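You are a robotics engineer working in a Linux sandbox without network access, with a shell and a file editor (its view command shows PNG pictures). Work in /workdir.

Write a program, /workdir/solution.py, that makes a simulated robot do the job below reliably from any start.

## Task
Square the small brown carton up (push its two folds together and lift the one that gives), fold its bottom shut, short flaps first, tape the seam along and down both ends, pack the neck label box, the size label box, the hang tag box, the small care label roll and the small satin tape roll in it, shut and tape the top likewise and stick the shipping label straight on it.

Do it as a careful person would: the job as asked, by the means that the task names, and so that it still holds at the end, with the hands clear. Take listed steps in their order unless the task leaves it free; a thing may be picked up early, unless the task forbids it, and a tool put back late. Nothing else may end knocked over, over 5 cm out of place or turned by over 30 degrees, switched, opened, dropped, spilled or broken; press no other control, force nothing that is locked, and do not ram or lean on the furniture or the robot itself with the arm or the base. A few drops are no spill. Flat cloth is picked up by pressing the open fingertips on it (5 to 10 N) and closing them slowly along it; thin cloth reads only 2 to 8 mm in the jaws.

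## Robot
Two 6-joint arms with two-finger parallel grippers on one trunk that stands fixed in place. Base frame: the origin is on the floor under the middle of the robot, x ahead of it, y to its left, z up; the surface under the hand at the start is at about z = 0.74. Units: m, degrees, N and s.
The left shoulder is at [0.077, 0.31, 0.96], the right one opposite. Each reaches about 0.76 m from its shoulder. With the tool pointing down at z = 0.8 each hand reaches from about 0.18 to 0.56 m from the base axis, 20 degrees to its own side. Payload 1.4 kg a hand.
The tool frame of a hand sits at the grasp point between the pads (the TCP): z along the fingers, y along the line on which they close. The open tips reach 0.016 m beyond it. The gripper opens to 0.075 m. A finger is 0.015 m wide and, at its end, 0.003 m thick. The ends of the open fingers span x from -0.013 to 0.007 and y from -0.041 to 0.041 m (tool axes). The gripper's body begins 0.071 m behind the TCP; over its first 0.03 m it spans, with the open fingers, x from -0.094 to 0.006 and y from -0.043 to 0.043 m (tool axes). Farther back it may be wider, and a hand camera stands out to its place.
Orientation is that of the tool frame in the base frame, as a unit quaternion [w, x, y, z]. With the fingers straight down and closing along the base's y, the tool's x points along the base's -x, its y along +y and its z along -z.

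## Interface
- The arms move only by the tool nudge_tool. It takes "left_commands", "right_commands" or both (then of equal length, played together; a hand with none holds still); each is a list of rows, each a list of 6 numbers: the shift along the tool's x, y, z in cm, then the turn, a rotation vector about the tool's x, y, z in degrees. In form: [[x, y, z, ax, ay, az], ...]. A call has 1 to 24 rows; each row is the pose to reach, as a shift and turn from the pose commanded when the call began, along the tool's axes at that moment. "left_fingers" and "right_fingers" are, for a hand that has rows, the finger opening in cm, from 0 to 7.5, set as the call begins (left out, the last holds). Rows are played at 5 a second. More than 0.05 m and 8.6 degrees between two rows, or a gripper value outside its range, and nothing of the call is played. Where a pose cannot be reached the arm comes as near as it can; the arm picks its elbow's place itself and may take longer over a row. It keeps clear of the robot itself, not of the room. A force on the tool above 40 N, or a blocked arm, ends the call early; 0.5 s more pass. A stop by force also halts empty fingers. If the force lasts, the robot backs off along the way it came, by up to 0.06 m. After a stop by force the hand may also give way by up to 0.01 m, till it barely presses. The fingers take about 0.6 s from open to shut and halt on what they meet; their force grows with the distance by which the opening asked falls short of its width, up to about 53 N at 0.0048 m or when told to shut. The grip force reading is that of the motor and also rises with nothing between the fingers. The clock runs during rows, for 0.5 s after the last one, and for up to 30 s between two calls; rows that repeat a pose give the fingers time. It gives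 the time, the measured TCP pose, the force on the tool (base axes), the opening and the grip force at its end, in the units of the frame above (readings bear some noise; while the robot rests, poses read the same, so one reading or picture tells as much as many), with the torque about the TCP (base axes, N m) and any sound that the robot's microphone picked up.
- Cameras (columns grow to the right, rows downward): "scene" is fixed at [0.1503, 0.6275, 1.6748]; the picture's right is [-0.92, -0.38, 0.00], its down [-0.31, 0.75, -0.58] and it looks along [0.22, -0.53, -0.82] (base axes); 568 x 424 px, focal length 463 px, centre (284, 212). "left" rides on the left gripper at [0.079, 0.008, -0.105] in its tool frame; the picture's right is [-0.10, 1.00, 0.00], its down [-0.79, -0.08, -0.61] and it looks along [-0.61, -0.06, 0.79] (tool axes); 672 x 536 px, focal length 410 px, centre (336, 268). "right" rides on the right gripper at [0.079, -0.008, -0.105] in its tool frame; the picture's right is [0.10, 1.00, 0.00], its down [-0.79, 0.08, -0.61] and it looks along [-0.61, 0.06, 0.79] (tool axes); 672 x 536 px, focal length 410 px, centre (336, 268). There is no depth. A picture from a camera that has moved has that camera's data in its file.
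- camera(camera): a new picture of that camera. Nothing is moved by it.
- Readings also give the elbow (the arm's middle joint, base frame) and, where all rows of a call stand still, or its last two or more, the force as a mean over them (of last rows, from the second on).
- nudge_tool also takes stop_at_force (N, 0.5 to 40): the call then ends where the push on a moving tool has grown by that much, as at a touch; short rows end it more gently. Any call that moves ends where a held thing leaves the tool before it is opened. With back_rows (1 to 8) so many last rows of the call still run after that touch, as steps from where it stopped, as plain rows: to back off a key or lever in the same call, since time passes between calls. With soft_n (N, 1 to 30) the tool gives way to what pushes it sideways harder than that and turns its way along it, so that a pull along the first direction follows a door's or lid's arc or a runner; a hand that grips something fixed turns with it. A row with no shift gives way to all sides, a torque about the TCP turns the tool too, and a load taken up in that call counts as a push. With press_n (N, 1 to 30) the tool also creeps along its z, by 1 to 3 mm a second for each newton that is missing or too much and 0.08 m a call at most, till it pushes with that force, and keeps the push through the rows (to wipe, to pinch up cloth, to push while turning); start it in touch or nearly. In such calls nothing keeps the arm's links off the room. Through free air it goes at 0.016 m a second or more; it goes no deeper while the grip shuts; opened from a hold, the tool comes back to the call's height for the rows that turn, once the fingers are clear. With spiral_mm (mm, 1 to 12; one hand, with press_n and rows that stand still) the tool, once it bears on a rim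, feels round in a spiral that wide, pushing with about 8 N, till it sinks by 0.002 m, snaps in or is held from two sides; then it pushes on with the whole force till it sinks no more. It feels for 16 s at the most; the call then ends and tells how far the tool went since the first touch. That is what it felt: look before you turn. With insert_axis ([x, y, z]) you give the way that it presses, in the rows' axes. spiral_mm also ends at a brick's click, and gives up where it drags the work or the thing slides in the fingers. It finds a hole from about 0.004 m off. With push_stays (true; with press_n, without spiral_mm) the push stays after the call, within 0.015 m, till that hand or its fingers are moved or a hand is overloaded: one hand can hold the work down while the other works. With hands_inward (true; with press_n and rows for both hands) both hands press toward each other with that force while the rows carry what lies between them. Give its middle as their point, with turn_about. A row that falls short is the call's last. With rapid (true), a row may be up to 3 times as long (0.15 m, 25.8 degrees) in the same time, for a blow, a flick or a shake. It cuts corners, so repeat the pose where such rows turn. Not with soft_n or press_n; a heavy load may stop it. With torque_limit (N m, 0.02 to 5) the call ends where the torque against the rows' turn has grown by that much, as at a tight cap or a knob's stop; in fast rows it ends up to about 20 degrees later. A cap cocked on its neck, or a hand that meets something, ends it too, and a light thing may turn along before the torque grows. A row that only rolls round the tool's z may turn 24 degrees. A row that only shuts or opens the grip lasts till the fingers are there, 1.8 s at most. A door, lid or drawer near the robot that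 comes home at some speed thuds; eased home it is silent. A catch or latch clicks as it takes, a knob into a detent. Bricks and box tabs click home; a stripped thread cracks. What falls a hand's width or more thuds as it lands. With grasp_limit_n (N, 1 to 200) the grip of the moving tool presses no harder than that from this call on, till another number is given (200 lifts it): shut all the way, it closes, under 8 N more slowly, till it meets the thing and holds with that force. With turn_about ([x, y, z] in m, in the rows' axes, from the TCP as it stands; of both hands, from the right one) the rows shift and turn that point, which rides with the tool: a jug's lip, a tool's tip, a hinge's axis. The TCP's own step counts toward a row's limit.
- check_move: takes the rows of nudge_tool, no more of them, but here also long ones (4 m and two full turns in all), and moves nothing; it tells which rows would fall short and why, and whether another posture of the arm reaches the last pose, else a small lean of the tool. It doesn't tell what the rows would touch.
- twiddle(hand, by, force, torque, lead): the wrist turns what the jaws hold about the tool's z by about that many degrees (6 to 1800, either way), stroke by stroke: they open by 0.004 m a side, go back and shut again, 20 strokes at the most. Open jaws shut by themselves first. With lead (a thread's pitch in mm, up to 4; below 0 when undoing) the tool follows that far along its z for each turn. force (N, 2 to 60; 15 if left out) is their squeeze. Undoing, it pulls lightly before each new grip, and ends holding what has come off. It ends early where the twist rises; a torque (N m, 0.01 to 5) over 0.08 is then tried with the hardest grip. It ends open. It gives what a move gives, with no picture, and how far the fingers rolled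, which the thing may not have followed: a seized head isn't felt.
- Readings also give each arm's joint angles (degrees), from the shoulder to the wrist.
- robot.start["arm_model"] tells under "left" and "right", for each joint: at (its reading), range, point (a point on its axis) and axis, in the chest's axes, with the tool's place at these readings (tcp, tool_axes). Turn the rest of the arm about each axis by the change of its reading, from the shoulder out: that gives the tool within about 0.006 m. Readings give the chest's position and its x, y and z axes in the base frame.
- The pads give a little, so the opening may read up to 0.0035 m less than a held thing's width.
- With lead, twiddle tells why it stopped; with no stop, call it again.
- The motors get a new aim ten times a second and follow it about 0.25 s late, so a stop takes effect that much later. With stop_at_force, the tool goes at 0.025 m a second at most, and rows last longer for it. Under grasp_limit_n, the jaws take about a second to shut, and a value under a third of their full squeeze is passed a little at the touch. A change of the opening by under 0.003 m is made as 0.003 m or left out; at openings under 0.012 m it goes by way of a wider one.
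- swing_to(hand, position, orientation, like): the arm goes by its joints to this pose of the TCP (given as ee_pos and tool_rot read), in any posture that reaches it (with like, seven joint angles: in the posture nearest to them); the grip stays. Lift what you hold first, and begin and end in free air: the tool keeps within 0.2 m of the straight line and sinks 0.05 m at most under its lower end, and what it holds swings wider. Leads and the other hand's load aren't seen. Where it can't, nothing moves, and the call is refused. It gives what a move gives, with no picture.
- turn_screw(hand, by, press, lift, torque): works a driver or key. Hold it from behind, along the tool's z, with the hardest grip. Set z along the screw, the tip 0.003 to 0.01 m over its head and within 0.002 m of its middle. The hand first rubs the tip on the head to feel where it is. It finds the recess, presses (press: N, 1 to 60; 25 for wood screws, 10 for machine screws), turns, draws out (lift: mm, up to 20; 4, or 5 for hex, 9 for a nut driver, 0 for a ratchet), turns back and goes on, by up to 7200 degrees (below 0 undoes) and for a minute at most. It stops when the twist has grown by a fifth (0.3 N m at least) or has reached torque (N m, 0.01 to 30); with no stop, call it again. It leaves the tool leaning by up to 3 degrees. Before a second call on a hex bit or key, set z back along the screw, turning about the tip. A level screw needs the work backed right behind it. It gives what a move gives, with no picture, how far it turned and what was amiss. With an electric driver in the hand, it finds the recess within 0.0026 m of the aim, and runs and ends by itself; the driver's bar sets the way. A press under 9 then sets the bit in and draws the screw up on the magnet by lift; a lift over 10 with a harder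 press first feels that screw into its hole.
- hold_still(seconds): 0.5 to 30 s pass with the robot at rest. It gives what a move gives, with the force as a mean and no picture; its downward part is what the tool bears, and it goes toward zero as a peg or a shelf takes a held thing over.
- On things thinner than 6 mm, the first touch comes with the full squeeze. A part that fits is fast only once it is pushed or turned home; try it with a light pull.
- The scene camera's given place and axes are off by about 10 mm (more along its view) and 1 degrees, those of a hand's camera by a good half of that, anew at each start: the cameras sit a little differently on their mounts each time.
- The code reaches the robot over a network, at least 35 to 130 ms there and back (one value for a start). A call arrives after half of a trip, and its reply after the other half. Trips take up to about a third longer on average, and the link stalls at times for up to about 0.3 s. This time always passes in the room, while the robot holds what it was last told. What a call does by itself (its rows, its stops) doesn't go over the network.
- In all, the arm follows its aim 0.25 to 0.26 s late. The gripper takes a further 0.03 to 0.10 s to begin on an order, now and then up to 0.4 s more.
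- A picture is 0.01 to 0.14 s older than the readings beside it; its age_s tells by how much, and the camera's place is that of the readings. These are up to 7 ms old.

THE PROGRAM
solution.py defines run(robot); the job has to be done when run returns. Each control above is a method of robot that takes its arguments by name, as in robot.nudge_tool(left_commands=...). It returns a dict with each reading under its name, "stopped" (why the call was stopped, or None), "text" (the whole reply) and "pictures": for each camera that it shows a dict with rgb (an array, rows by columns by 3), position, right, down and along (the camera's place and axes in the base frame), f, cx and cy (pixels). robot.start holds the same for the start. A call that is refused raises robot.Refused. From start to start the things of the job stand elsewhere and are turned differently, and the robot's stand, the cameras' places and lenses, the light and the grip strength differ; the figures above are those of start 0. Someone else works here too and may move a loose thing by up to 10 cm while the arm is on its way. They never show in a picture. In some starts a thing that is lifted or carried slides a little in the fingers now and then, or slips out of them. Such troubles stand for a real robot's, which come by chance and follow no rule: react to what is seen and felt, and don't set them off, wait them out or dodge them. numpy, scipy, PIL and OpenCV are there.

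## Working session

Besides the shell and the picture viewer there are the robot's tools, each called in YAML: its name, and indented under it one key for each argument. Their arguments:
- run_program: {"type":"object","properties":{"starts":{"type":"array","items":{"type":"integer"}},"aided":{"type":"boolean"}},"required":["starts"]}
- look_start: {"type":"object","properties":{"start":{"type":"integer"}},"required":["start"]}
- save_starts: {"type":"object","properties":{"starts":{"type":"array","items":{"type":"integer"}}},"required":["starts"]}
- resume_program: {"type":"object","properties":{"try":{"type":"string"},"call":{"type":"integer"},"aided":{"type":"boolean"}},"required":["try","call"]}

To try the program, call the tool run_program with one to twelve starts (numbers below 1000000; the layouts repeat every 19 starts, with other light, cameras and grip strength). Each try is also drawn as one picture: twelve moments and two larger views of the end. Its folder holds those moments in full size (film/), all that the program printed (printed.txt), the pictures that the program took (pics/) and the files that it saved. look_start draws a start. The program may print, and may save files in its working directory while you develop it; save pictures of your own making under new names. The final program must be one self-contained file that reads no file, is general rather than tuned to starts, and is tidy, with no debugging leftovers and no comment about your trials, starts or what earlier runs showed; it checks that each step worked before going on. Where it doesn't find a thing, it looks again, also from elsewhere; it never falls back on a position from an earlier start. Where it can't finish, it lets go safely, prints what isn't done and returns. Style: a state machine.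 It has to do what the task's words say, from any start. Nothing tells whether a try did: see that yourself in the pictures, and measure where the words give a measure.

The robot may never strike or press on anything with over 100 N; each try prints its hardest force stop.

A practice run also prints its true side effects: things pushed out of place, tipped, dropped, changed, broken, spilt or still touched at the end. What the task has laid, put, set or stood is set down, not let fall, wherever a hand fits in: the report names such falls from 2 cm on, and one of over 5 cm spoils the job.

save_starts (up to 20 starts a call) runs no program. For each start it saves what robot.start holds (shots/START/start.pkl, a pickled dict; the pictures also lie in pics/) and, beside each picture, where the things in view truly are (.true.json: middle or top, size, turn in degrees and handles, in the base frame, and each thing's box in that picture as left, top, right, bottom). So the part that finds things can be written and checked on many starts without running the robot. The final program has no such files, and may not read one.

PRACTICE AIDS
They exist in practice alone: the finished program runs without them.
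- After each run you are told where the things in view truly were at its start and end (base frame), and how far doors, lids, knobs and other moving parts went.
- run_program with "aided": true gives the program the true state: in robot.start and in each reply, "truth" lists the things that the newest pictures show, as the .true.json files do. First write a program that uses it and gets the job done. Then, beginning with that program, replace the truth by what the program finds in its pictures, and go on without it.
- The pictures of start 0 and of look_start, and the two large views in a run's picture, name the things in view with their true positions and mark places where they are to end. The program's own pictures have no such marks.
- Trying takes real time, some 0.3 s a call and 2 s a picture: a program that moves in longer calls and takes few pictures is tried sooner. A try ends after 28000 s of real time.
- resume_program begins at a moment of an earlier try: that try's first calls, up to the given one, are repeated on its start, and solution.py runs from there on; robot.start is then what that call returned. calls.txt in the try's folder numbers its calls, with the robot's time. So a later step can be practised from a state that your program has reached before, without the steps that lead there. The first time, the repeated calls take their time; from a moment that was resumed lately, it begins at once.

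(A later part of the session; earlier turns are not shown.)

```bash
cd /workdir && cat src/c_planning.py src/d_rig.py
```

```text
# ---------------------------------------------------------------------------------------- moving in free air

FIXTURES = [block((-0.2, -0.9, 0.64), (1.1, 0.9, TABLE)), *TRUNK]
JOINT_REACH = rad(vec(0.45, 0.45, 0.35, 0.25, 0.22, 0.1))


class Body:
    """An arm in some postures: where it truly is, and where the robot's controller reckons it to be.

    The controller knows nothing of the calibration, and goes by the commands, which lead by the pushes.
    """

    def __init__(self, arm, Q, width=None, held=None, pushes=None):
        Q = np.atleast_2d(Q)
        self.arm, self.width, self.true = arm, width, arm.balls(Q, width, held)
        self.commands = Q if pushes is None else np.array([arm.lead(q, 0, push) for q, push in zip(Q, pushes)])
        self.reckoned = arm.cover(self.commands, width)

    def gap_to(self, other):
        return np.minimum(ball_gaps(*self.true, *other.true), ball_gaps(*self.reckoned, *other.reckoned))

    def gaps(self, boxes, other):
        return np.c_[box_gaps(*self.true, boxes), self.arm.own_gap(self.commands, self.width), self.gap_to(other)]


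def at_rest(arm):
    return Body(arm, arm.aim, pushes=[arm.push])


@dataclass
class Reach:
    """Some poses that an arm must take in a step, and the gap that it should then keep to things."""
    arm: Arm
    poses: list
    width: float = 0.0
    held: object = None
    gap: float = 0.015

    def clearance(self, boxes):
        Q = self.arm.postures(self.poses)[0]
        return min(box_gaps(*self.arm.balls(Q, self.width, self.held), TRUNK + boxes).min() / self.gap,
                   self.arm.own_gap(Q, self.width).min() / 0.012)

    def ease(self, boxes):
        """1 if the arm has room to spare in its joints and to the boxes, below 0 if it cannot take the poses."""
        room = self.arm.room(self.poses) / 6
        return room if room < 0 else min(1.0, room, self.clearance(boxes))

    def points(self):
        centres, radii = self.arm.balls(self.arm.postures(self.poses)[0], self.width, self.held)
        return (centres[:, :, None] + radii[:, None, None] * SPHERE).reshape(-1, 3)


def easiest(options, merit, cost=lambda option: 0.0):
    """The option whose merit, which is 1 at most, exceeds its cost by most; and that merit."""
    best, record = None, -np.inf
    for option in sorted(options, key=cost):
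        if 1 - cost(option) <= record:
            break
        value = merit(option) - cost(option)
        if value > record:
            best, record = option, value
    return best, record + cost(best)


def finely(way, step=0.012):
    out = [way[0]]
    for a, b in zip(way, way[1:]):
        out += steps(a, b, np.abs(b - a).max() * step / (np.linalg.norm((b - a) * JOINT_REACH) + 1e-9) + 1e-9)
    return np.array(out)


class Planner:
    """Finds a way in joint space that keeps off the boxes and the other arm, by two random trees."""

    def __init__(self, arm, end, width, boxes, other, margin):
        self.arm, self.start, self.end, self.width, self.boxes, self.other = arm, arm.aim, end, width, boxes, other
        self.margins = margin * np.r_[1, [0.6] * len(TRUNK), [1] * len(boxes[len(FIXTURES):]), 0.6, 1]
        self.end_gaps, self.end_centres = self.gaps(np.array([self.start, end]))
        self.random = np.random.default_rng(1)

    def gaps(self, Q):
        body = Body(self.arm, Q, self.width)
        return body.gaps(self.boxes, self.other), body.true[0]

    def free(self, a, b):
        """The full margin is asked for only as the way gets clear of its two ends."""
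        gaps, centres = self.gaps(finely([a, b]))
        away = np.linalg.norm(centres[:, None] - self.end_centres, axis=3).max(2)
        allowed = (self.end_gaps - 0.003 + 8 * self.margins * away[:, :, None]).min(1)
        return np.all(gaps >= np.minimum(self.margins, allowed))

    def grow(self, tree, q, limit):
        nodes, parents = tree
        i = int(np.argmin(np.linalg.norm((np.array(nodes) - q) * JOINT_REACH, axis=1)))
        for _ in range(limit):
            length = np.linalg.norm((q - nodes[i]) * JOINT_REACH)
            new = q if length < 0.06 else nodes[i] + (q - nodes[i]) * 0.06 / length
            if not self.free(nodes[i], new):
                return False
            nodes.append(new)
            parents.append(i)
            i = len(nodes) - 1
            if new is q:
                break
        return True

    def way(self):
        if self.free(self.start, self.end):
            return [self.start, self.end]
        spread = vec(35, 45, 45, 50, 45, 60)
        low = np.maximum(JOINT_LOW + vec(3, 3, 26, 3, 3, 3), np.minimum(self.start, self.end) - spread)
        high = np.minimum(JOINT_HIGH - 3, np.maximum(self.start, self.end) + spread)
        trees = [([self.start], [-1]), ([self.end], [-1])]
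        for k in range(1200):
            one, other = trees[k % 2], trees[1 - k % 2]
            if self.grow(one, self.random.uniform(low, high), 2) and self.grow(other, one[0][-1], 99):
                return self.shortened(self.branch(trees[0])[::-1] + self.branch(trees[1])[1:])
        return None

    @staticmethod
    def branch(tree):
        i, out = len(tree[0]) - 1, []
        while i >= 0:
            out.append(tree[0][i])
            i = tree[1][i]
        return out

    def shortened(self, way):
        for _ in range(40):
            i, j = sorted(self.random.uniform(0, len(way) - 1, 2))
            if int(i) < int(j):
                a, b = (way[int(t)] + (way[int(t) + 1] - way[int(t)]) * (t % 1) for t in (i, j))
                if self.free(a, b):
                    way = way[:int(i) + 1] + [a, b] + way[int(j) + 1:]
        return way


def paced(arm, way):
    """Joint rows along a way, as far apart as a row allows and slower at the end."""
    Q = finely(way, 0.004)
    R, p = arm.chain(Q)[:2]
    turns = deg(np.arccos(np.clip((np.einsum('nij,nij->n', R[1:], R[:-1]) - 1) / 2, -1, 1)))
    strides = np.max([np.linalg.norm(np.diff(p, axis=0), axis=1) / 0.042, turns / 7.6,
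                      np.abs(np.diff(Q, axis=0)).max(1) / 9], 0)
    t = np.r_[0, np.cumsum(strides + 1e-9)]
    count = math.ceil(t[-1] + 0.6)
    times = np.minimum(np.arange(1, count + 1) / (count - 0.6), 1) * t[-1]
    return list(np.column_stack([np.interp(times, t, Q[:, j]) for j in range(6)]))


def padded(rows, count):
    return list(rows) + [rows[-1]] * (count - len(rows))


# --------------------------------------------------------------------------------------------- the robot

class Rig:
    """Both arms and their cameras behind one interface."""

    def __init__(self, robot):
        self.robot = robot
        self.arms = self.left, self.right = Arm('left'), Arm('right')
        self.sounds = []
        self.read(robot.start)
        for arm in self.arms:
            picture = robot.start['pictures'][arm.name]
            arm.command, arm.aim = arm.nominal(arm.q), arm.q
            arm.lens, arm.focal = inverse(arm.command) @ camera_pose(picture), picture['f']

    def other(self, arm):
        return self.right if arm is self.left else self.left

    def read(self, reply):
        for arm in self.arms:
            arm.q = np.delete(np.array(reply[arm.name + '_joint angles'], float), 2)
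            arm.width = reply[arm.name + '_grip_width']
        for text in reply.get('text', '').split('\n'):
            if text.startswith('heard:'):
                self.sounds += text[6:].replace(',', ' ').split()

    def call(self, control, **arguments):
        try:
            reply = getattr(self.robot, control)(**arguments)
        except self.robot.Refused as refusal:
            raise Setback(f'the robot refused a move ({refusal})') from None
        if control != 'camera':
            self.read(reply)
        return reply

    def synchronise(self, arm, rise=0.0):
        """Rows count from the commanded pose, which cannot be read; an absolute move makes it known."""
        arm.push = np.zeros(6)
        target = raised(arm.nominal(arm.q), rise)
        x, y, z, w = Rotation.from_matrix(target[:3, :3]).as_quat()
        try:
            self.call('swing_to', hand=arm.name, position=target[:3, 3].tolist(),
                      orientation=[float(v) for v in (w, x, y, z)])
        except Setback:
            target = arm.nominal(arm.q)
        arm.command, arm.aim, arm.heading = target, arm.q, np.zeros(6)

    def wait(self, seconds):
        self.call('hold_still', seconds=seconds)

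    def play(self, *motions, **options):
        """Plays the motions together; the shorter ones hold their last row."""
        count = max(len(motion.rows) for motion in motions)
        tracks = [self.track(motion, count) for motion in motions]
        rows = []
        for k in range(count):
            pairs = [(track[k], track[k + 1]) for track in tracks]
            size = max(np.max(np.divide(apart(a[0], b[0]), (0.049, 8.5))) for a, b in pairs)
            rows += [[(blend(a[0], b[0], t), *b[1:]) for a, b in pairs] for t in steps(0, 1, 1 / max(size, 1))]
        grips = {m.arm.name + '_fingers': 100.0 * m.grip for m in motions if m.grip is not None}
        for first in range(0, len(rows), 24):
            part, commands = rows[first:first + 24], {}
            for i, motion in enumerate(motions):
                moves = [inverse(motion.arm.command) @ row[i][0] for row in part]
                commands[motion.arm.name + '_commands'] = [
                    np.r_[100 * T[:3, 3], rotvec(T[:3, :3])].tolist() for T in moves]
            reply = self.call('nudge_tool', **commands, **(grips if first == 0 else {}), **options)
            for motion, state in zip(motions, part[-1]):
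                motion.arm.command, motion.arm.aim, motion.arm.heading, motion.arm.push = state
            if reply['stopped'] or 'out of reach' in reply['text']:
                for arm in self.arms:
                    self.synchronise(arm)
                    arm.wariness += 0.003 * (f'{arm.name} hand out of reach' in reply['text']
                                             and "robot's body" in reply['text'])
                raise Setback(f"a move was stopped ({reply['stopped'] or 'out of reach'})")

    @staticmethod
    def track(motion, count):
        """Command, aim, heading and push of an arm before the motion and after each of its rows."""
        arm = motion.arm
        if isinstance(motion.push, list):
            pushes = [np.r_[push, ZERO][:6] for push in padded(motion.push, count)]
        else:
            last = arm.push if motion.push is None else np.r_[motion.push, ZERO][:6]
            pushes = np.linspace(arm.push, last, count + 1)[1:]
        track = [(arm.command, arm.aim, arm.heading, arm.push)]
        for q, push in zip(padded(motion.rows, count), pushes):
            heading = np.clip(track[-1][2] + (q - track[-1][1]) / 0.08, -1, 1)
            track.append((arm.nominal(arm.lead(q, heading, push)), q, heading, push))
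        return track

    def travel(self, goals, boxes, grip=None, rest=0):
        """Takes one or both arms through free air to tool poses or postures."""
        goals = {arm: goal if np.ndim(goal) == 1 else arm.joints(goal)[0] for arm, goal in goals.items()}
        widths = {arm: max(arm.width, grip or 0) if arm in goals else arm.width for arm in self.arms}
        for margin, order in itertools.product((0.025, 0.015, 0.006), itertools.permutations(goals)):
            rows = self.ways(order, goals, widths, FIXTURES + boxes, margin)
            if rows:
                self.play(*(Motion(arm, padded(Q, len(Q) + rest), [ZERO], grip) for arm, Q in rows.items()))
                return
        raise Setback('no free way was found')

    def ways(self, order, goals, widths, boxes, margin):
        """Plans the arms one after the other, then starts the second as early as is safe."""
        bodies, rows = {arm: at_rest(arm) for arm in self.arms}, {}
        for arm in order:
            other = self.other(arm)
            bodies[arm] = Body(arm, goals[arm], widths[arm])
            if other in goals and not rows and bodies[arm].gap_to(bodies[other]) < 0.02:
                return None
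            way = Planner(arm, goals[arm], widths[arm], boxes, bodies[other], margin).way()
            if way is None:
                return None
            rows[arm] = paced(arm, way)
        if len(order) == 1:
            return rows
        first, second = order
        for delay in range(0, len(rows[first]) + 3, 2):
            late = [second.aim] * delay + rows[second]
            count = max(len(rows[first]), len(late))
            both = {first: padded(rows[first], count), second: padded(late, count)}
            gaps = Body(first, both[first], widths[first]).gap_to(Body(second, both[second], widths[second]))
            if gaps.min() >= min(0.04, gaps[0] - 0.003, gaps[-1] - 0.003):
                break
        return both

    def photograph(self, arm):
        """A picture is older than its readings, so it counts only once the arm has come to rest."""
        for _ in range(4):
            picture = self.call('camera', camera=arm.name)['pictures'][arm.name]
            view = View(picture, arm, self.other(arm))
            if np.all(np.less(apart(view.lens, arm.lens), (0.002, 0.35))):
                break
            self.wait(0.5)
        return view
```

```bash
cd /workdir && cat src/h_eyes.py && cat dev/harness.py
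```

```text
# ------------------------------------------------------------------------------------------ finding things

PLACE = {'x': 0.015, 'y': 0.015, 'yaw': 6}
HINT, MATCH, SURE = 0.3, 0.55, 0.75
UNSEEN = [block((0.17, -0.9, TABLE), (1.1, 0.9, 0.87)), block((0.62, -0.9, TABLE), (1.1, 0.9, 1.1))]
SURVEY = (((0.36, 0.36), (0.36, -0.47)), ((0.6, 0.32), (0.62, -0.36)), ((0.42, 0.1), (0.62, -0.08)))
OUTSKIRTS = ((0.45, -0.62), (0.2, -0.62), (0.0, -0.65), (0.7, -0.55), (0.38, -0.2), (0.3, 0.52), (0.55, 0.52),
             (0.25, 0.15), (0.72, 0.1))


def find(thing, views, spreads, others):
    """Searches whole pictures for a thing; its best fit and how well that matches."""
    evidence = [Evidence(view, thing, others) for view in views]
    marks = [apply(inverse(pose(rot_z(thing.yaw), (thing.x, thing.y, 0))), mark) for mark in thing.marks()]
    points = np.vstack(marks)
    middle, size = (points.min(0) + points.max(0)) / 2, np.ptp(points[:, :2], axis=0).max()
    parts = [mark.mean(0) for mark in marks] if len(marks) < 3 else [middle]

    def guess(point, yaw, part=middle):
        return thing.placed((*(point - rot_z(yaw) @ part)[:2], yaw))

    def promise(point):
        near = sorted(evidence, key=lambda item: -item.amount(point, size / 2))[:3]
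        guesses = [guess(point, yaw, part) for yaw in thing.turns(point) for part in parts]
        covers = [sum(item.overlap(each.marks()) for item in near) for each in guesses]
        order = np.argsort(covers)[::-1]
        area = sum(item.view.cover(guesses[order[0]].marks()).sum() for item in near)
        return max(covers) / (1 + area), [guesses[k] for k in order[:4]], near

    spreads = thing.unknowns({**spreads, 'x': size / 6, 'y': size / 6, 'yaw': 15})
    patches = [(abs(math.log(count / (1 + item.view.cover(guess(point, 0).marks()).sum()))), point)
               for item in evidence for point, count in item.view.blobs(item.score > 0, middle[2])]
    spots, best = [], (thing, 0.0)
    for misfit, point in sorted(patches, key=lambda patch: patch[0]):
        if misfit < 1.5 and len(spots) < 30 and all(math.dist(point, spot) > size / 3 for spot in spots):
            spots.append(point)
    for _, guesses, near in sorted(map(promise, spots), key=lambda lead: -lead[0])[:4]:
        rough = max((search(each, near, spreads) for each in guesses), key=lambda result: result[1])[0]
        best = max(best, refine(rough, near, spreads), key=lambda result: result[1])
        if best[1] > SURE:
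            break
    return best


class Table:
    """Where the table top is, from the pixels that show it and those that show the floor beside it."""
    CORNER, CELL = vec(-0.2, -0.85), 0.01

    def __init__(self, views):
        cells = np.stack(np.meshgrid(np.arange(102), np.arange(155), 0, indexing='ij'), -1)[:, :, 0]
        cells = cells * self.CELL + (*self.CORNER, TABLE)
        top, floor = (sum(lookup(view.has(colour), view.pixels(cells)).astype(int) for view in views)
                      for colour in (Colour.TABLE, Colour.FLOOR))
        mask = cv2.morphologyEx((top > 3 * floor).astype(np.uint8), cv2.MORPH_OPEN, disc(2))
        _, labels, stats, _ = cv2.connectedComponentsWithStats(mask)
        areas = stats[1:, 4]
        if not len(areas) or areas.max() < 500:
            raise Setback('the table was not seen')
        large = np.isin(labels, 1 + np.flatnonzero(areas > areas.max() / 4)).astype(np.uint8)
        inside = cv2.fillConvexPoly(np.zeros_like(mask), cv2.convexHull(cv2.findNonZero(large)), 1)
        inside[cv2.morphologyEx((floor > top).astype(np.uint8), cv2.MORPH_OPEN, disc(2)) > 0] = 0
        within, without = (cv2.distanceTransform(part, cv2.DIST_L2, 5) for part in (inside, 1 - inside))
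        self.depth = (within - without) * self.CELL

    def margin(self, points):
        """How far inside the table's edge each point lies."""
        cells = np.clip(np.rint((points[..., :2] - self.CORNER) / self.CELL), 0, np.subtract(self.depth.shape, 1))
        return self.depth[cells[..., 0].astype(int), cells[..., 1].astype(int)]


def patch(x, y):
    return lattice([block((x - 0.15, y - 0.15, TABLE), (x + 0.15, y + 0.15, TABLE))], 0.075)


class Eyes:
    """Takes the hand cameras to where they see things, and keeps the scene up to date."""

    def __init__(self, rig, scene):
        self.rig, self.scene = rig, scene

    def shoot(self, subjects, boxes, distances=(0.42, 0.56), elevations=(50, 88), earlier=(), side=EZ):
        """A picture by each arm of the points given for it, rather from one side and not as the earlier ones."""
        goals = {}
        for arm, points in subjects.items():
            other = self.rig.other(arm)
            Q, cameras, shown = viewpoints(arm, points, distances, elevations, boxes,
                                           Body(other, goals[other], OPEN) if other in goals else at_rest(other))
            novelty = np.min([np.linalg.norm(cameras[:, :3, 3] - view.camera[:3, 3], axis=1) for view in earlier]
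                             + [np.full(len(Q), 0.15)], axis=0)
            merit = 4 * shown + 8 * novelty - cameras[:, :3, 2] @ side - np.abs(Q - arm.aim).max(1) / 150
            if len(Q):
                goals[arm] = Q[np.argmax(merit)]
        if goals:
            self.rig.travel(goals, boxes, grip=OPEN, rest=1)
        return [self.rig.photograph(arm) for arm in goals]

    def survey(self):
        """Calibrates the arms against the flat carton, finds every thing and gives the table."""
        self.scene.clear()
        views = [view for spots in SURVEY
                 for view in self.shoot({arm: patch(*spot) for arm, spot in zip(self.rig.arms, spots)}, UNSEEN)]
        blank = self.rough_blank(views)
        for arm in self.rig.arms:
            views += self.walk_round(arm, blank)
        self.scene.note(calibrate(self.rig.arms, views, blank))
        board, quality = find(Board(0, 0, 0), views, {}, self.scene.values())
        if quality > HINT:
            self.scene.note(board)
        plainest_first = sorted(GOODS, key=lambda good: isinstance(good, PrintedRoll))
        for thing in (Gun(0.45, -0.5, 0), Label(0.6, -0.3, 0), *plainest_first):
            self.seek(thing, views, self.rig.arms, UNSEEN)
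        label = self.scene['shipping label']
        self.scene.note(label.placed(self.scene.note(self.feeder_under(label, views)).place))
        return Table(views)

    @staticmethod
    def feeder_under(label, views):
        """The feeder is at that end of the label where the pictures show least else than its dark colour."""
        def doubt(feeder):
            pixels = [view.flags[view.cover(feeder.solids()) & ~view.cover(label.solids(), 3) & view.clear]
                      for view in views]
            return np.mean(np.concatenate(pixels) != int(feeder.colour))

        return min((Feeder(label.x, label.y, wrap(label.yaw + turn)) for turn in (0, 180)), key=doubt)

    @staticmethod
    def rough_blank(views):
        """The flat carton is by far the largest patch of card."""
        patches = [(size * math.dist(point, view.camera[:3, 3]) ** 2, point) for view in views
                   for point, size in view.blobs(view.has(Colour.CARD), TABLE)]
        if not patches:
            raise Setback('the flat carton was not found')
        point = max(patches, key=lambda each: each[0])[1]
        evidence = [Evidence(view, Carton(0, 0, 0)) for view in views]
        guesses = [Carton(*(point + rot_z(yaw) @ EY * WIDTH / 2)[:2], yaw) for yaw in range(-50, 51, 25)]
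        return max((search(guess, evidence, {'x': 0.04, 'y': 0.04, 'yaw': 15}) for guess in guesses),
                   key=lambda result: result[1])[0]

    def walk_round(self, arm, blank):
        """Pictures of the flat carton from postures as unlike each other as can be."""
        other = self.rig.other(arm)
        self.rig.travel({other: other.rest}, UNSEEN)
        points = np.array([blank.at(0, y, z) for y in np.linspace(-0.185, 0.185, 6) for z in (-0.127, 0.127)])
        Q, _, shown = viewpoints(arm, points, (0.27, 0.48), (38, 88), UNSEEN, at_rest(other))
        if not len(Q):
            raise Setback('the flat carton cannot be looked at')
        Q, chosen, views = Q[shown >= min(0.7, np.percentile(shown, 80))], [arm.aim], []
        for _ in range(8):
            unlike = np.linalg.norm((Q[:, None] - np.array(chosen)) * (1.5, 1.5, 1, 1, 1.5, 0.6), axis=2).min(1)
            chosen.append(Q[np.argmax(unlike)])
        while len(chosen) > 1:
            nearest = 1 + np.argmin(np.abs(np.array(chosen[1:]) - arm.aim).max(1))
            self.rig.travel({arm: chosen.pop(nearest)}, UNSEEN, rest=1)
            views.append(self.rig.photograph(arm))
        return views

    def seek(self, thing, views, arms, boxes):
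        """Finds a thing in the pictures at hand, or else looks over the table for it, adding to them."""
        def nearest(spot):
            return min(arms, key=lambda arm: math.dist(arm.root[:2], spot))

        spots = sorted([*OUTSKIRTS, *sum(SURVEY, ())], key=lambda spot: math.dist(spot, thing.place[:2]))
        new, others = views, self.scene.others(thing)
        while True:
            found, quality = find(thing, new, {}, others) if new else (None, 0.0)
            if HINT < quality < SURE:
                closer = self.inspect(found, [nearest(found.place[:2])], boxes, earlier=views)
                found, quality = find(thing, closer, {}, others)
                views += closer
            if quality > MATCH:
                return self.scene.note(found)
            if not spots:
                raise Setback(f'the {thing.name} was not found')
            spot = spots.pop(0)
            new = self.shoot({nearest(spot): patch(*spot)}, boxes + self.scene.boxes(), (0.36, 0.56), earlier=views)
            views += new

    def inspect(self, thing, arms, boxes, further=0.0, earlier=()):
        """Pictures of a thing from as near as shows the whole of it."""
        points = thing.points()[::3 if isinstance(thing, Carton) else 1]
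        size = np.ptp(points, axis=0).max()
        distances = (0.17 + 0.45 * size + further, 0.3 + 0.6 * size + further)
        return self.shoot(dict.fromkeys(arms, points), boxes + self.scene.boxes(), distances, (40, 80), earlier)

    def match(self, states, views, spreads):
        """The thing as the pictures show it, starting from the states that it may be in; or None."""
        others, best = self.scene.others(states[0]), (None, MATCH)
        for fitting, state in itertools.product((fit, find), states):
            found, quality = fitting(state, views, state.unknowns(spreads), others)
            if quality > best[1]:
                best = replace(found, yaw=state.yaw + wrap(found.yaw - state.yaw, state.period)), quality
            if best[1] > SURE or (best[0] and state is states[-1]):
                return self.scene.note(best[0])
        return None

    def sight(self, thing, arms, otherwise=(), **spreads):
        """A thing that is expected in that state, or else in others, or None; spreads name what may differ."""
        views = []
        self.scene.note(thing)
        for further in (0.0, 0.08):
            views += self.inspect(thing, arms, [], further, views)
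            found = views and self.match([thing, *otherwise], views, {**PLACE, **spreads})
            if found:
                return found
        return None

    def look(self, thing, arms, otherwise=(), **spreads):
        """Like sight, but a thing that is not where it was is searched for."""
        found = self.sight(thing, arms, otherwise, **spreads)
        if not found and isinstance(thing, Carton):
            raise Setback('the carton does not look as it should')
        return found or self.seek(thing, [], arms, [])

    def glance(self, good, arm):
        """A last look from where the hand hovers, in case the good has been moved meanwhile."""
        found = self.match([good], [self.rig.photograph(arm)], {**PLACE, 'base': 0.003})
        if found:
            self.scene.note(replace(found, base=TABLE))
        return found

    def taped(self, points, aside, normal, tint, arm):
        """Whether the points on the carton are by tint redder than the card aside, or glint; None if unseen."""
        for view in self.shoot({arm: points}, self.scene.boxes(), (0.2, 0.36), (20, 85), side=3 * unit(normal + EZ)):
            beside = np.vstack([points + aside, points - aside])
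            facing = unit(view.camera[:3, 3] - points.mean(0)) @ normal > 0.2
            if facing and min(view.shows(points), view.shows(beside)) > 0.4:
                red, green, blue = np.log(view.colours(points) / np.median(view.colours(beside), axis=0)).T
                return bool(np.mean((red - green > tint) | (blue > 0.25)) > 0.8)
        return None
"""solution.py stub: harness.run(robot, resume=('061_start11', 23), until='tape', most=4). Logs to log.txt, overlays ov/, states st/."""
import sys,os,pickle,time,shutil,traceback,builtins; sys.path.insert(0,'/workdir/build'); sys.path.insert(0,'/workdir/dev')
import program as P
from program import *
from offline import overlay,classes
np.set_printoptions(suppress=True,precision=1,linewidth=250)
def mm(v): return '('+','.join(f'{1000*x:.0f}' for x in v)+')'
def short(t):
    if t is None: return 'None'
    s=f'{t.name} {mm((t.x,t.y))} {t.yaw:.1f}'
    if isinstance(t,Carton): s+=f' {t.stance} w{t.wall:.0f} n{t.near:.0f} f{t.far:.0f} r{t.right:.0f} l{t.left:.0f}'
    return s
class Spy:
    def __init__(s,robot):
        s.robot,s.Refused,s.start=robot,robot.Refused,robot.start; s.calls=0; s.t=robot.start['time_s']; s.truth={}; s.last=robot.start; s.pics=0
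        s.to_world=np.eye(4); s.f=open('log.txt','w',buffering=1)
    def log(s,*a): print(f'{s.calls:3d} {s.t:5.0f}',*a,file=s.f)
    def __getattr__(s,name):
        def call(**k):
            try: r=getattr(s.robot,name)(**k)
            except s.Refused as e: s.log('REFUSED',name,str(e)[:300]); raise
            s.calls+=1; s.pics+=name=='camera'; s.t=r.get('time_s',s.t); s.truth={t['name']:t for t in r.get('truth',[])}
            if name!='camera': s.last=r
            for l in r.get('text','').split('\n'):
                if any(w in l for w in ('heard','leant','out of reach','stopped','short')) and not l.startswith('truth'): s.log('  TEXT',l[:240])
            return r
        return call
    def true(s,thing):
        "truth minus estimate, world frame"
        T=next((v for n,v in s.truth.items() if n.endswith(thing.name) and 'centre' in v),None)
        if T is None: return ''
        c=apply(s.to_world,vec(*T['centre'])); yaw=T['yaw']+azimuth(s.to_world[:3,0])
        if isinstance(thing,Carton):
            mine=min(thing.panels()[0][[0,2]],key=lambda p:math.dist(p,c)); out=f'err {mm(c-mine)} {wrap(yaw+90-thing.yaw,180):.0f} tilt {T["tilt"]}'
            for n,v in s.truth.items():
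                if 'carton' in n and 'now' in v and (n.endswith('left wall') or ('flap' in n and ('top' in n)==(thing.stance=='upright'))): out+=f' {n.split()[3][0] if "flap" in n else "W"}{v["now"]:.0f}'
            return out
        return f'err {mm(c[:2]-thing.place[:2])} z{1000*c[2]:.0f} {wrap(yaw-thing.yaw+90*isinstance(thing,Label),thing.period):.0f} tilt {T.get("tilt")}'
def run(robot,resume=None,until=None,most=5,edit=None,count=999):
    spy=Spy(robot); os.makedirs('ov',exist_ok=True); os.makedirs('st',exist_ok=True); shutil.copy('/workdir/build/program.py','program.txt')
    n=0
    if resume:
        n=resume[1]; d=pickle.load(open(f'/workdir/runs/{resume[0]}/st/{n:03d}.pkl','rb')); job=d['job']
        spy.calls,spy.to_world=d['calls'],d['to_world']; job.rig.robot=spy; job.state=getattr(job,d['state']); job.rig.read(robot.start)
        if edit: edit(job)
    else: job=Job(spy)
    def where(): return '/'.join(f.name for f in traceback.extract_stack()[:-2] if f.filename.endswith('program.py') and f.name not in('step','play','move'))+':'+str([f.lineno for f in traceback.extract_stack() if f.filename.endswith('program.py') and f.name==(job.state.__name__)][:1])
    play=Rig.play
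    def logged(rig,*m,**o):
        try: play(rig,*m,**o)
        finally:
            w=where(); free='travel' in w; c=job.scene.get('carton')
            if job.state.__name__ in DETAIL and not free: show(job,w[-22:],*(x.arm for x in m))
            else: spy.log(' ',w,*(f'{x.arm.name[0].upper()} lag{mm(x.arm.lag)}'+('' if free else f' F{np.round(spy.last[x.arm.name+"_wrist_force"]).astype(int).tolist()} w{1000*x.arm.width:.1f}') for x in m),'|',spy.true(c) if c else '')
    Rig.play=logged
    seen=[0]
    def shown(kind,thing,views,r):
        spy.log('   ',kind,f'q{r[1]:.2f}',short(r[0]),'|',spy.true(r[0]),f'[ov{seen[0]}]')
        vs=sorted(views,key=lambda v:-(v.cover(r[0].marks())&v.clear).sum())[:2]
        if vs: cv2.imwrite(f'ov/{seen[0]}.jpg',np.hstack([overlay(v,[r[0]]) for v in vs])[:420,:,::-1])
        if len(views)<5:
            keep=[(v.arm.name,v.q,v.width,v.other,v.lens,v.focal,cv2.imencode('.png',v.rgb)[1]) for v in views]
            pickle.dump((thing,r,keep,dict(job.scene),n),open(f'ov/{seen[0]}.pkl','wb'))
        seen[0]+=1; return r
    fit0,find0,share0=P.fit,P.find,Eyes.taped
    P.fit=lambda t,v,s,o=(): shown('fit',t,v,fit0(t,v,s,o))
    P.find=lambda t,v,s,o: shown('find',t,v,find0(t,v,s,o))
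    def share(*a):
        r=share0(*a); spy.log('    share',r,'pic',spy.pics); return r
    Eyes.taped=share
    look0=Eyes.look
    def look(*a,**k):
        r=look0(*a,**k)
        if job.state.__name__ in DETAIL: scene_pic(job)
        return r
    Eyes.look=look
    cal=P.calibrate
    def calibrate(arms,views,carton):
        pickle.dump([(v.arm.name,v.q,v.width,v.other,v.lens,v.focal,cv2.imencode('.png',v.rgb)[1]) for v in views],open('survey.pkl','wb'))
        c=cal(arms,views,carton); T=spy.truth.get('small brown carton')
        if T: spy.to_world=pose(rot_z(c.yaw),(c.x,c.y,0))@inverse(pose(rot_z(T['yaw']+90),(*T['centre'][:2],0)))
        spy.log('calibrated',short(c),T and (T['centre'],T['yaw']),*(a.offset for a in arms)); return c
    P.calibrate=calibrate
    P.print=lambda *a: (spy.log('PRINT',*a),builtins.print(f'{spy.t:.0f}',*a))
    base=sum(job.setbacks.values())
    try:
        while job.state:
            name=job.state.__name__; state,job.state,job.rig.robot=job.state,None,None
            pickle.dump(dict(job=job,state=name,calls=spy.calls,to_world=spy.to_world),open(f'st/{n:03d}.pkl','wb')); job.state,job.rig.robot=state,spy
            spy.log(f'STATE {n} {name}')
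            if name==until or sum(job.setbacks.values())-base>=most or count==0: break
            job.step(); n+=1; count-=1
            if name=='survey' and job.layout:
                L=job.layout; spy.log('LAYOUT',*(short(t)[7:24] for t in (L.blank,L.bottom,L.spit,L.top)),short(L.parked)); pickle.dump((job.scene,L.table),open('scene.pkl','wb'))
    except Exception: spy.log(traceback.format_exc()); print(traceback.format_exc(limit=-2))
    print('end',n,job.state and job.state.__name__,len(job.done))
def show(job,tag,*arms):
    "truth of carton parts in the frame of the scene's carton"
    spy=job.rig.robot; c=job.carton; I=inverse(c.frame)@spy.to_world; out=[]
    for n,v in sorted(spy.truth.items()):
        k=n.replace('small brown carton','').split()
        if 'carton' not in n or 'inside' in n: continue
        if not k or k==['back','wall']: out.append(('F' if not k else 'B')+mm(apply(I,vec(*v['centre'])))+(f'y{wrap(v["yaw"]+azimuth(I[:3,0])+90,180):.0f}' if not k else ''))
        if 'now' in v and (k==['left','wall'] or 'flap' in k) and abs(v['now'])>1.5: out.append(f'{k[0][0]}{k[1][0]}{v["now"]:.0f}')
    spy.log('SHOW',tag,*out,*(a.name[0].upper()+mm(rot_z(-c.yaw)@a.lag)+'ff'+nn(rot_z(-c.yaw)@a.push[:3])+'+'+nn(rot_z(-c.yaw)@residual(a)) for a in arms))
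def nn(v): return '('+','.join(f'{x:.1f}' for x in v)+')'
DETAIL=set()
def residual(arm):
    "extra force at the fingertips that the joint errors show"
    T=arm.goal; p=apply(T,vec(-.008,0,.008)); J=np.column_stack([(apply(arm.tool(arm.aim+.01*e),vec(-.008,0,.008))-p)/rad(.01) for e in np.eye(6)])
    w=1/STIFFNESS; return np.linalg.lstsq(J.T*w[:,None],rad(arm.aim-arm.q),rcond=None)[0]
def scene_pic(job): job.rig.robot.camera(camera='scene')
def gunshow(job,tag):
    "true roller centre in the carton's frame (across, along, over the lid) and the gun's true axis"
    spy=job.rig.robot; scene_pic(job); g=spy.truth.get('red tape gun'); c=job.carton; I=inverse(c.frame)@spy.to_world
    exp=inverse(c.frame)@job.right.actual@inverse(TAPING_GRIP)
    if not g: spy.log('GUN',tag,'unseen',job.rig.sounds); return
    m,h=apply(I,vec(*g['centre'])),apply(I,vec(*g['handles'][0]))
    H=vec(-.0935,-.019,0); d=m-h; ang=math.atan2(-d[1],-d[2])-math.atan2(.019,.0935)
    R=np.column_stack([(0,-math.sin(ang),-math.cos(ang)),(0,-math.cos(ang),math.sin(ang)),-EX])
    spy.log('GUN',tag,'centre',mm(m-EZ*LID),'read',mm(exp[:3,3]-EZ*LID),'lean %.1f'%deg(ang),'dx',mm(d[:1]),'roller',mm(m+R@ROLLER-EZ*LID),'read',mm(apply(exp,ROLLER)-EZ*LID),g['yaw'],g['tilt'],'res',nn(rot_z(-c.yaw)@residual(job.right)),job.rig.sounds,spy.true(c))
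```

```bash
cd /workdir && cat src/j_layout.py
```

```text
# --------------------------------------------------------------------------------- where each step takes place

SHIFTS = sorted(itertools.product(np.arange(-0.08, 0.061, 0.02), np.arange(-0.08, 0.161, 0.02), (0, -8, 8, 16)))
GOODS_TOP = TABLE + 0.048


def gap(points, boxes):
    return box_gaps(points[None], 0.0, boxes).min()


def low(points):
    return KDTree(np.vstack([points[points[:, 2] < GOODS_TOP, :2], (9, 9)]))


class Layout:
    """Chooses a station for each step, within reach and clear of what must stay."""

    def __init__(self, rig, scene, table):
        self.arms = self.left, self.right = rig.arms
        self.scene, self.table = scene, table
        gun = scene['tape gun']
        self.fixed = scene.boxes(scene['carton'], gun, *GOODS)
        self.parked = self.parking(gun)
        self.before, after = self.fixed + gun.boxes(), self.fixed + self.parked.boxes()
        self.stood = self.station(Carton(0.39, 0.02, -3, 'inverted', HANGING), self.shaping, self.before)
        self.blank = self.station(Carton(0.42, 0.01, -3), self.erecting, self.before)
        self.bottom = self.station(Carton(0.41, -0.02, 43, 'inverted', 90), self.closing, after)
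        self.spit = self.station(Carton(0.39, 0.01, 0, 'inverted', 90), self.turning, after)
        self.top = self.station(Carton(0.41, -0.02, 43, 'upright', 90), self.closing, after)
        cartons = passing(sheared(self.stood), self.bottom) + passing(self.bottom, self.spit)
        points = [lattice(carton.boxes()) for carton in cartons]
        for cartons, reaches in (self.erecting(self.blank), self.shaping(self.stood), self.closing(self.bottom),
                                 self.turning(self.spit)):
            points += [lattice(carton.boxes()) for carton in cartons] + [reach.points() for reach in reaches]
        self.needed = np.vstack(points)

    def merit(self, cartons, reaches, boxes):
        points = lattice([box for carton in cartons for box in carton.boxes()], 0.04)
        value = min(1.0, gap(points, TRUNK + boxes) / 0.02,
                    1 + self.table.margin(np.array([carton.over(0, 0, 0) for carton in cartons])).min() / 0.04 - 3)
        return min([value] + [reach.ease(boxes) for reach in reaches])

    def station(self, nominal, script, boxes):
        def cost(carton):
            return 4 * math.dist(carton.place[:2], nominal.place[:2]) + abs(carton.yaw - nominal.yaw) / 60

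        return easiest([nominal.placed(nominal.place + shift) for shift in SHIFTS],
                       lambda carton: self.merit(*script(carton), boxes), cost)[0]

    def erecting(self, blank):
        walls = (2, 30, 70, OVERBEND)
        reaches = [Reach(self.left, [fence_pose(blank, wall) for wall in walls]),
                   Reach(self.right, [arc_pose(blank, wall) for wall in walls]),
                   Reach(self.right, sum(self.righting(replace(blank, wall=SPRUNG)), []), 0.06)]
        hanging = passing(self.stood.placed(blank.place), self.stood, 0.04, 12)
        return [replace(blank, wall=wall) for wall in walls] + hanging, reaches

    def righting(self, tube):
        ways = {slant: righting_poses(tube, self.stood, slant) for slant in range(20, 46, 5)}
        return ways[easiest(ways, lambda slant: Reach(self.right, sum(ways[slant], []), 0.06).ease([]),
                            lambda slant: abs(slant - 30) / 60)[0]]

    def shaping(self, stood):
        standing = [stood, replace(stood, yaw=stood.yaw - 5, wall=90.0), sheared(stood)]
        return standing, [Reach(arm, [pinch_pose(arm, each, 0.01) for each in standing], 0.04) for arm in self.arms]

    def closing(self, carton):
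        reaches = [Reach(arm, [pinch_pose(arm, carton, 0.01)], 0.04) for arm in self.arms]
        for arm, folds in ((self.right, (RIGHT_FOLD, LEFT_FOLD)), (self.left, (FAR_FOLD, NEAR_FOLD))):
            reaches += [Reach(arm, [fold.pose(carton, angle) for angle in (0, 20, 45, 95)])
                        for fold in folds]
        way = [*TAPE_START[:2], TAPE_RISE[3], *TAPE_FALL[[0, 2]], *TAPE_CUT[2:]]
        reaches += [Reach(self.right, [BRIDGE.pose(carton, 100), pin_pose(carton)]),
                    Reach(self.right, [taping_pose(carton, *row[:3]) for row in way], HANDLE, GUN_BALLS)]
        return [carton], reaches + self.caging(carton)

    def caging(self, carton):
        return [Reach(arm, [cage_pose(arm, carton), cage_pose(arm, carton, 0.015, 0.04)], 0.05) for arm in self.arms]

    def turning(self, carton):
        upright = replace(carton, stance='upright')
        stages = ((SPIT_GRIP, 0, 0.02), (SPIT_CLEAR, 0), (SPIT_CLEAR, 80), (SPIT_CLEAR, SPIT_ROLL),
                  (SPIT_DOWN, SPIT_ROLL), (SPIT_DOWN, SPIT_ROLL, 0.025))
        reaches = [Reach(arm, [spit_pose(arm, carton, *stage) for stage in stages]) for arm in self.arms]
        reaches += [Reach(arm, [pinch_pose(arm, upright, 0.01)], 0.04) for arm in self.arms]
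        berths = [(good, BERTHS[good.name]) for good in GOODS]
        reaches.append(Reach(self.left, [Grasp(self.left, good, berth.pitch, berth.offset).pose(
            berth.holding(good, upright)) for good, berth in berths], 0.06))
        return [carton, upright], reaches + self.caging(carton)

    def labelling(self, carton):
        """Where the shut carton is to stand and how the label is held, so that it can be both peeled and laid."""
        label, feeder = self.scene['shipping label'], self.scene['label feeder']
        boxes = self.scene.boxes(carton, label, feeder)

        @functools.lru_cache(None)
        def peeling(hold):
            way = hold.peeling(label)
            return min(Reach(self.right, way, 0.03, gap=0.012).ease(boxes + carton.boxes()),
                       Reach(self.right, way, 0.03, gap=0.002).clearance(feeder.boxes()))

        @functools.lru_cache(None)
        def standing(place):
            reaches = [Reach(self.left, [dab_pose(place, along) for along in (-0.04, 0.06)])]
            if place is not carton:
                reaches += self.caging(carton) + self.caging(place)
            return self.merit([place, *passing(carton, place, 0.03, 12)], reaches, boxes + feeder.boxes())

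        def merit(option):
            place, hold = option
            if peeling(hold) < 0:
                return peeling(hold) - 9
            laying = Reach(self.right, hold.laying(place), 0.015, gap=0.01)
            return min(peeling(hold), standing(place), laying.ease(boxes + feeder.boxes() + place.boxes()))

        def cost(option):
            place, hold = option
            return (0.3 * (place is not carton) + abs(place.yaw - carton.yaw) / 300 + abs(hold.slant + 20) / 300
                    + math.dist(place.place[:2], carton.place[:2]) + (hold.peel + hold.lay - 46) / 200)

        holds = [LabelHold(*values) for values in itertools.product(range(-60, 46, 15), (1, -1), (18, 30), (28, 38))]
        places = itertools.product((0.41, 0.37), (-0.02, 0.04), (25, 10, -5, -20))
        return easiest(itertools.product([carton, *map(carton.placed, places)], holds), merit, cost)[0]

    def parking(self, gun):
        """Where the gun waits, turned so that the wrist can take it the way round that taping needs."""
        shape = apply(inverse(gun.frame), lattice(gun.boxes()))

        def merit(place):
            grips = [place.frame @ grip for grip in (TURNING_GRIP, TAPING_GRIP)]
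            value = min(Reach(self.right, grips + [raised(T, 0.05) for T in grips], 0.05).ease(self.fixed),
                        self.table.margin(place.at(0.04, 0, 0)) / 0.06,
                        1.5 + self.table.margin(apply(place.frame, shape)).min() / 0.06)
            way = [T @ inverse(TURNING_GRIP) for T in line(gun.frame @ TURNING_GRIP, grips[0], 0.03, 15)]
            return min(value, gap(np.vstack([apply(T, shape) for T in way]), self.fixed) / 0.025)

        def cost(place):
            inward = apply(place.frame, shape)[:, 1].max() + 0.35
            return math.dist(place.place[:2], gun.place[:2]) + 4 * max(0, inward) + abs(place.yaw - gun.yaw) / 500

        spots = itertools.product(np.arange(-0.1, 0.53, 0.025), np.arange(-0.7, -0.39, 0.025))
        places = [Gun(x, y, gun.yaw + wrap(self.right.bearing(vec(x, y)) + turn - gun.yaw))
                  for x, y in spots for turn in (76, 90, -76)]
        return easiest(places, merit, cost)[0]

    def route(self, blank):
        """The places through which the flat carton is dragged to its station."""
        end = self.blank
        vias = (blank, replace(blank, yaw=end.yaw), replace(end, yaw=blank.yaw), replace(blank, y=end.y))
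        routes = [passing(blank, via, turn=3) + passing(via, end, turn=3) for via in vias]
        return min(routes, key=lambda route: len(route) / 2000 + sum(
            max(0, 0.015 - gap(lattice(carton.boxes(), 0.04), self.before)) for carton in route))

    def keep_out(self, blank):
        """The points near the table that the carton and the hands pass before the packing."""
        points = np.vstack([self.needed, *(lattice(carton.boxes()) for carton in (blank, *self.route(blank)))])
        return low(points)

    def dragging(self, arm, route):
        options = [(k / 50 + abs(turn) / 200, drag_poses(arm, route, spot, turn))
                   for k, spot in enumerate(DRAG_SPOTS[arm.name]) for turn in (0, -45, 45)]
        return easiest(options, lambda option: Reach(arm, option[1]).ease(self.before),
                       lambda option: option[0])[0][1]

    def anchor(self, carton):
        """The way of pinning the carton that leaves most room for the gun and the arm that holds it."""
        motion = rolling(self.right, carton, [*TAPE_FALL, *TAPE_CUT[1:]], 0.02)
        gun, walls = Body(self.right, motion.rows, HANDLE, GUN_BALLS, motion.push), self.scene.boxes(carton)

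        def merit(T):
            ease = Reach(self.left, [T]).ease(FIXTURES + walls)
            if ease < 0:
                return ease - 1
            hand = Body(self.left, self.left.postures(T)[0], 0.0, pushes=[np.r_[ANCHOR_PUSH, ZERO]])
            return min(ease, hand.gap_to(gun).min() / 0.02)

        return easiest(anchor_poses(carton), merit)[0]


def grasps(arm, good, boxes, pitches=(10, 25, -5, 40, 52, -20), offsets=(0.0,), skews=(0.0,)):
    """The ways in which an arm can take a good as it stands, the plainest first."""
    bearing = arm.bearing(good.place)
    along = bearing + wrap(good.yaw - bearing, 180)
    yaws = [bearing + turn for turn in (0, -30, 30, -60, 60, -90, 90)] if good.round else [along, along + 180]
    for skew, offset, yaw, pitch in itertools.product(skews, offsets, yaws, pitches):
        grasp = Grasp(arm, replace(good, yaw=yaw), pitch, offset, skew)
        if grasp.reach().ease(boxes) > 0.6:
            yield grasp


class Stowage:
    """Keeps the goods that wait to be packed out of the way, and where the left hand can fetch them."""
    DIRECT, HANDY, AWKWARD, STRANDED = range(4)

    def __init__(self, layout, waiting, carton, keep_out=None):
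        self.arms, self.scene, self.table = layout.arms, layout.scene, layout.table
        self.waiting, self.carton = [self.scene[name] for name in waiting], carton
        self.keep_out = keep_out or low(lattice(carton.boxes()))

    def later(self, good):
        """What is on the table when it is this good's turn."""
        packed = self.waiting[:[other.name for other in self.waiting].index(good.name) + 1]
        return self.scene.boxes(self.carton, *packed) + self.carton.boxes()

    def fetching(self, good, boxes):
        """How easily the good is then fetched, and the grasp."""
        berth, (left, right) = BERTHS[good.name], self.arms
        for grade, ways in enumerate((grasps(left, good, boxes, [berth.pitch], [berth.offset]),
                                      grasps(left, good, boxes), grasps(right, good, boxes))):
            for grasp in ways:
                return grade, grasp
        return self.STRANDED, None

    def in_the_way(self, good, margin=0.012):
        return self.keep_out.query(lattice(good.boxes())[:, :2])[0].min() < margin

    def misplaced(self):
        return [good for good in self.waiting
                if self.in_the_way(good) or self.fetching(good, self.later(good))[0] == self.STRANDED]

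    def takings(self, good):
        """Some ways to take a good now, with either hand."""
        boxes, end = self.scene.boxes(good), good.size[0] / 2 - 0.014
        odd = {} if good.round else {'offsets': (0.0, -end, end), 'skews': (0, -15, 15, -25, 25)}
        ways = [grasp for arm in self.arms for grasp in itertools.islice(grasps(arm, good, boxes, **odd), 6)]
        return sorted(ways, key=lambda grasp: abs(grasp.skew) / 10 + bool(grasp.offset))

    def places(self, good):
        """Free places on the table for a good, turned in various ways."""
        left, boxes = self.arms[0], self.scene.boxes(good)
        points = lattice(TRUNK[:1] + boxes)
        taken = KDTree(points[points[:, 2] < TABLE + 0.2, :2])
        spots = np.array(list(itertools.product(np.arange(0.2, 0.74, 0.02), np.arange(-0.4, 0.6, 0.02))))
        spots = spots[(self.table.margin(spots) > 0.03) & (taken.query(spots)[0] > 0.045)]
        for spot, turn in itertools.product(spots, (0,) if good.round else (0, -30, 30, -60, 60)):
            place = good.placed((*spot, left.bearing(spot) + turn))
            outline = place.solids()[0] if good.round else lattice(place.boxes(), 0.05)
            fresh = math.dist(spot, good.place[:2]) > 0.02 or abs(wrap(place.yaw - good.yaw, 180)) > 20
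            if fresh and taken.query(outline[:, :2])[0].min() > 0.026 and self.table.margin(outline).min() > 0.01:
                yield place

    def relocation(self, good):
        """A grasp and a better place for a good, or None."""
        def badness(place):
            if self.in_the_way(place, 0.012 if place is good else 0.02):
                return 9
            hindering = any(lane.query(lattice(place.boxes())[:, :2])[0].min() < 0.015 for lane in lanes)
            return (0, 1, 2, 8)[self.fetching(place, later)[0]] + 1.5 * hindering

        def carrying(place):
            for grasp, turn in itertools.product(takings, (0, -40, 40) if good.round else (0, 180)):
                bearing = grasp.arm.bearing(place.place)
                there = replace(place, yaw=bearing + turn + (0 if good.round else wrap(place.yaw - bearing, 180)))
                if grasp.reach(there).ease(now) > 0.8:
                    return grasp, there
            return None

        def merit(place):
            value = badness(place)
            return 1.0 - value if value < present and carrying(place) else -99.0

        def cost(place):
            return math.dist(place.place[:2], good.place[:2]) + 2 * max(0, 0.08 - self.table.margin(place.place))

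        earlier = itertools.takewhile(lambda other: other.name != good.name, self.waiting)
        fetchings = [self.fetching(other, self.later(other))[1] for other in earlier if not self.in_the_way(other)]
        lanes = [low(grasp.reach().points()) for grasp in fetchings if grasp]
        now, later, takings = self.scene.boxes(good), self.later(good), self.takings(good)
        present, places = badness(good), list(self.places(good))
        place, value = easiest(places, merit, cost) if takings and places else (None, -99)
        return carrying(place) if value > -90 else None
```

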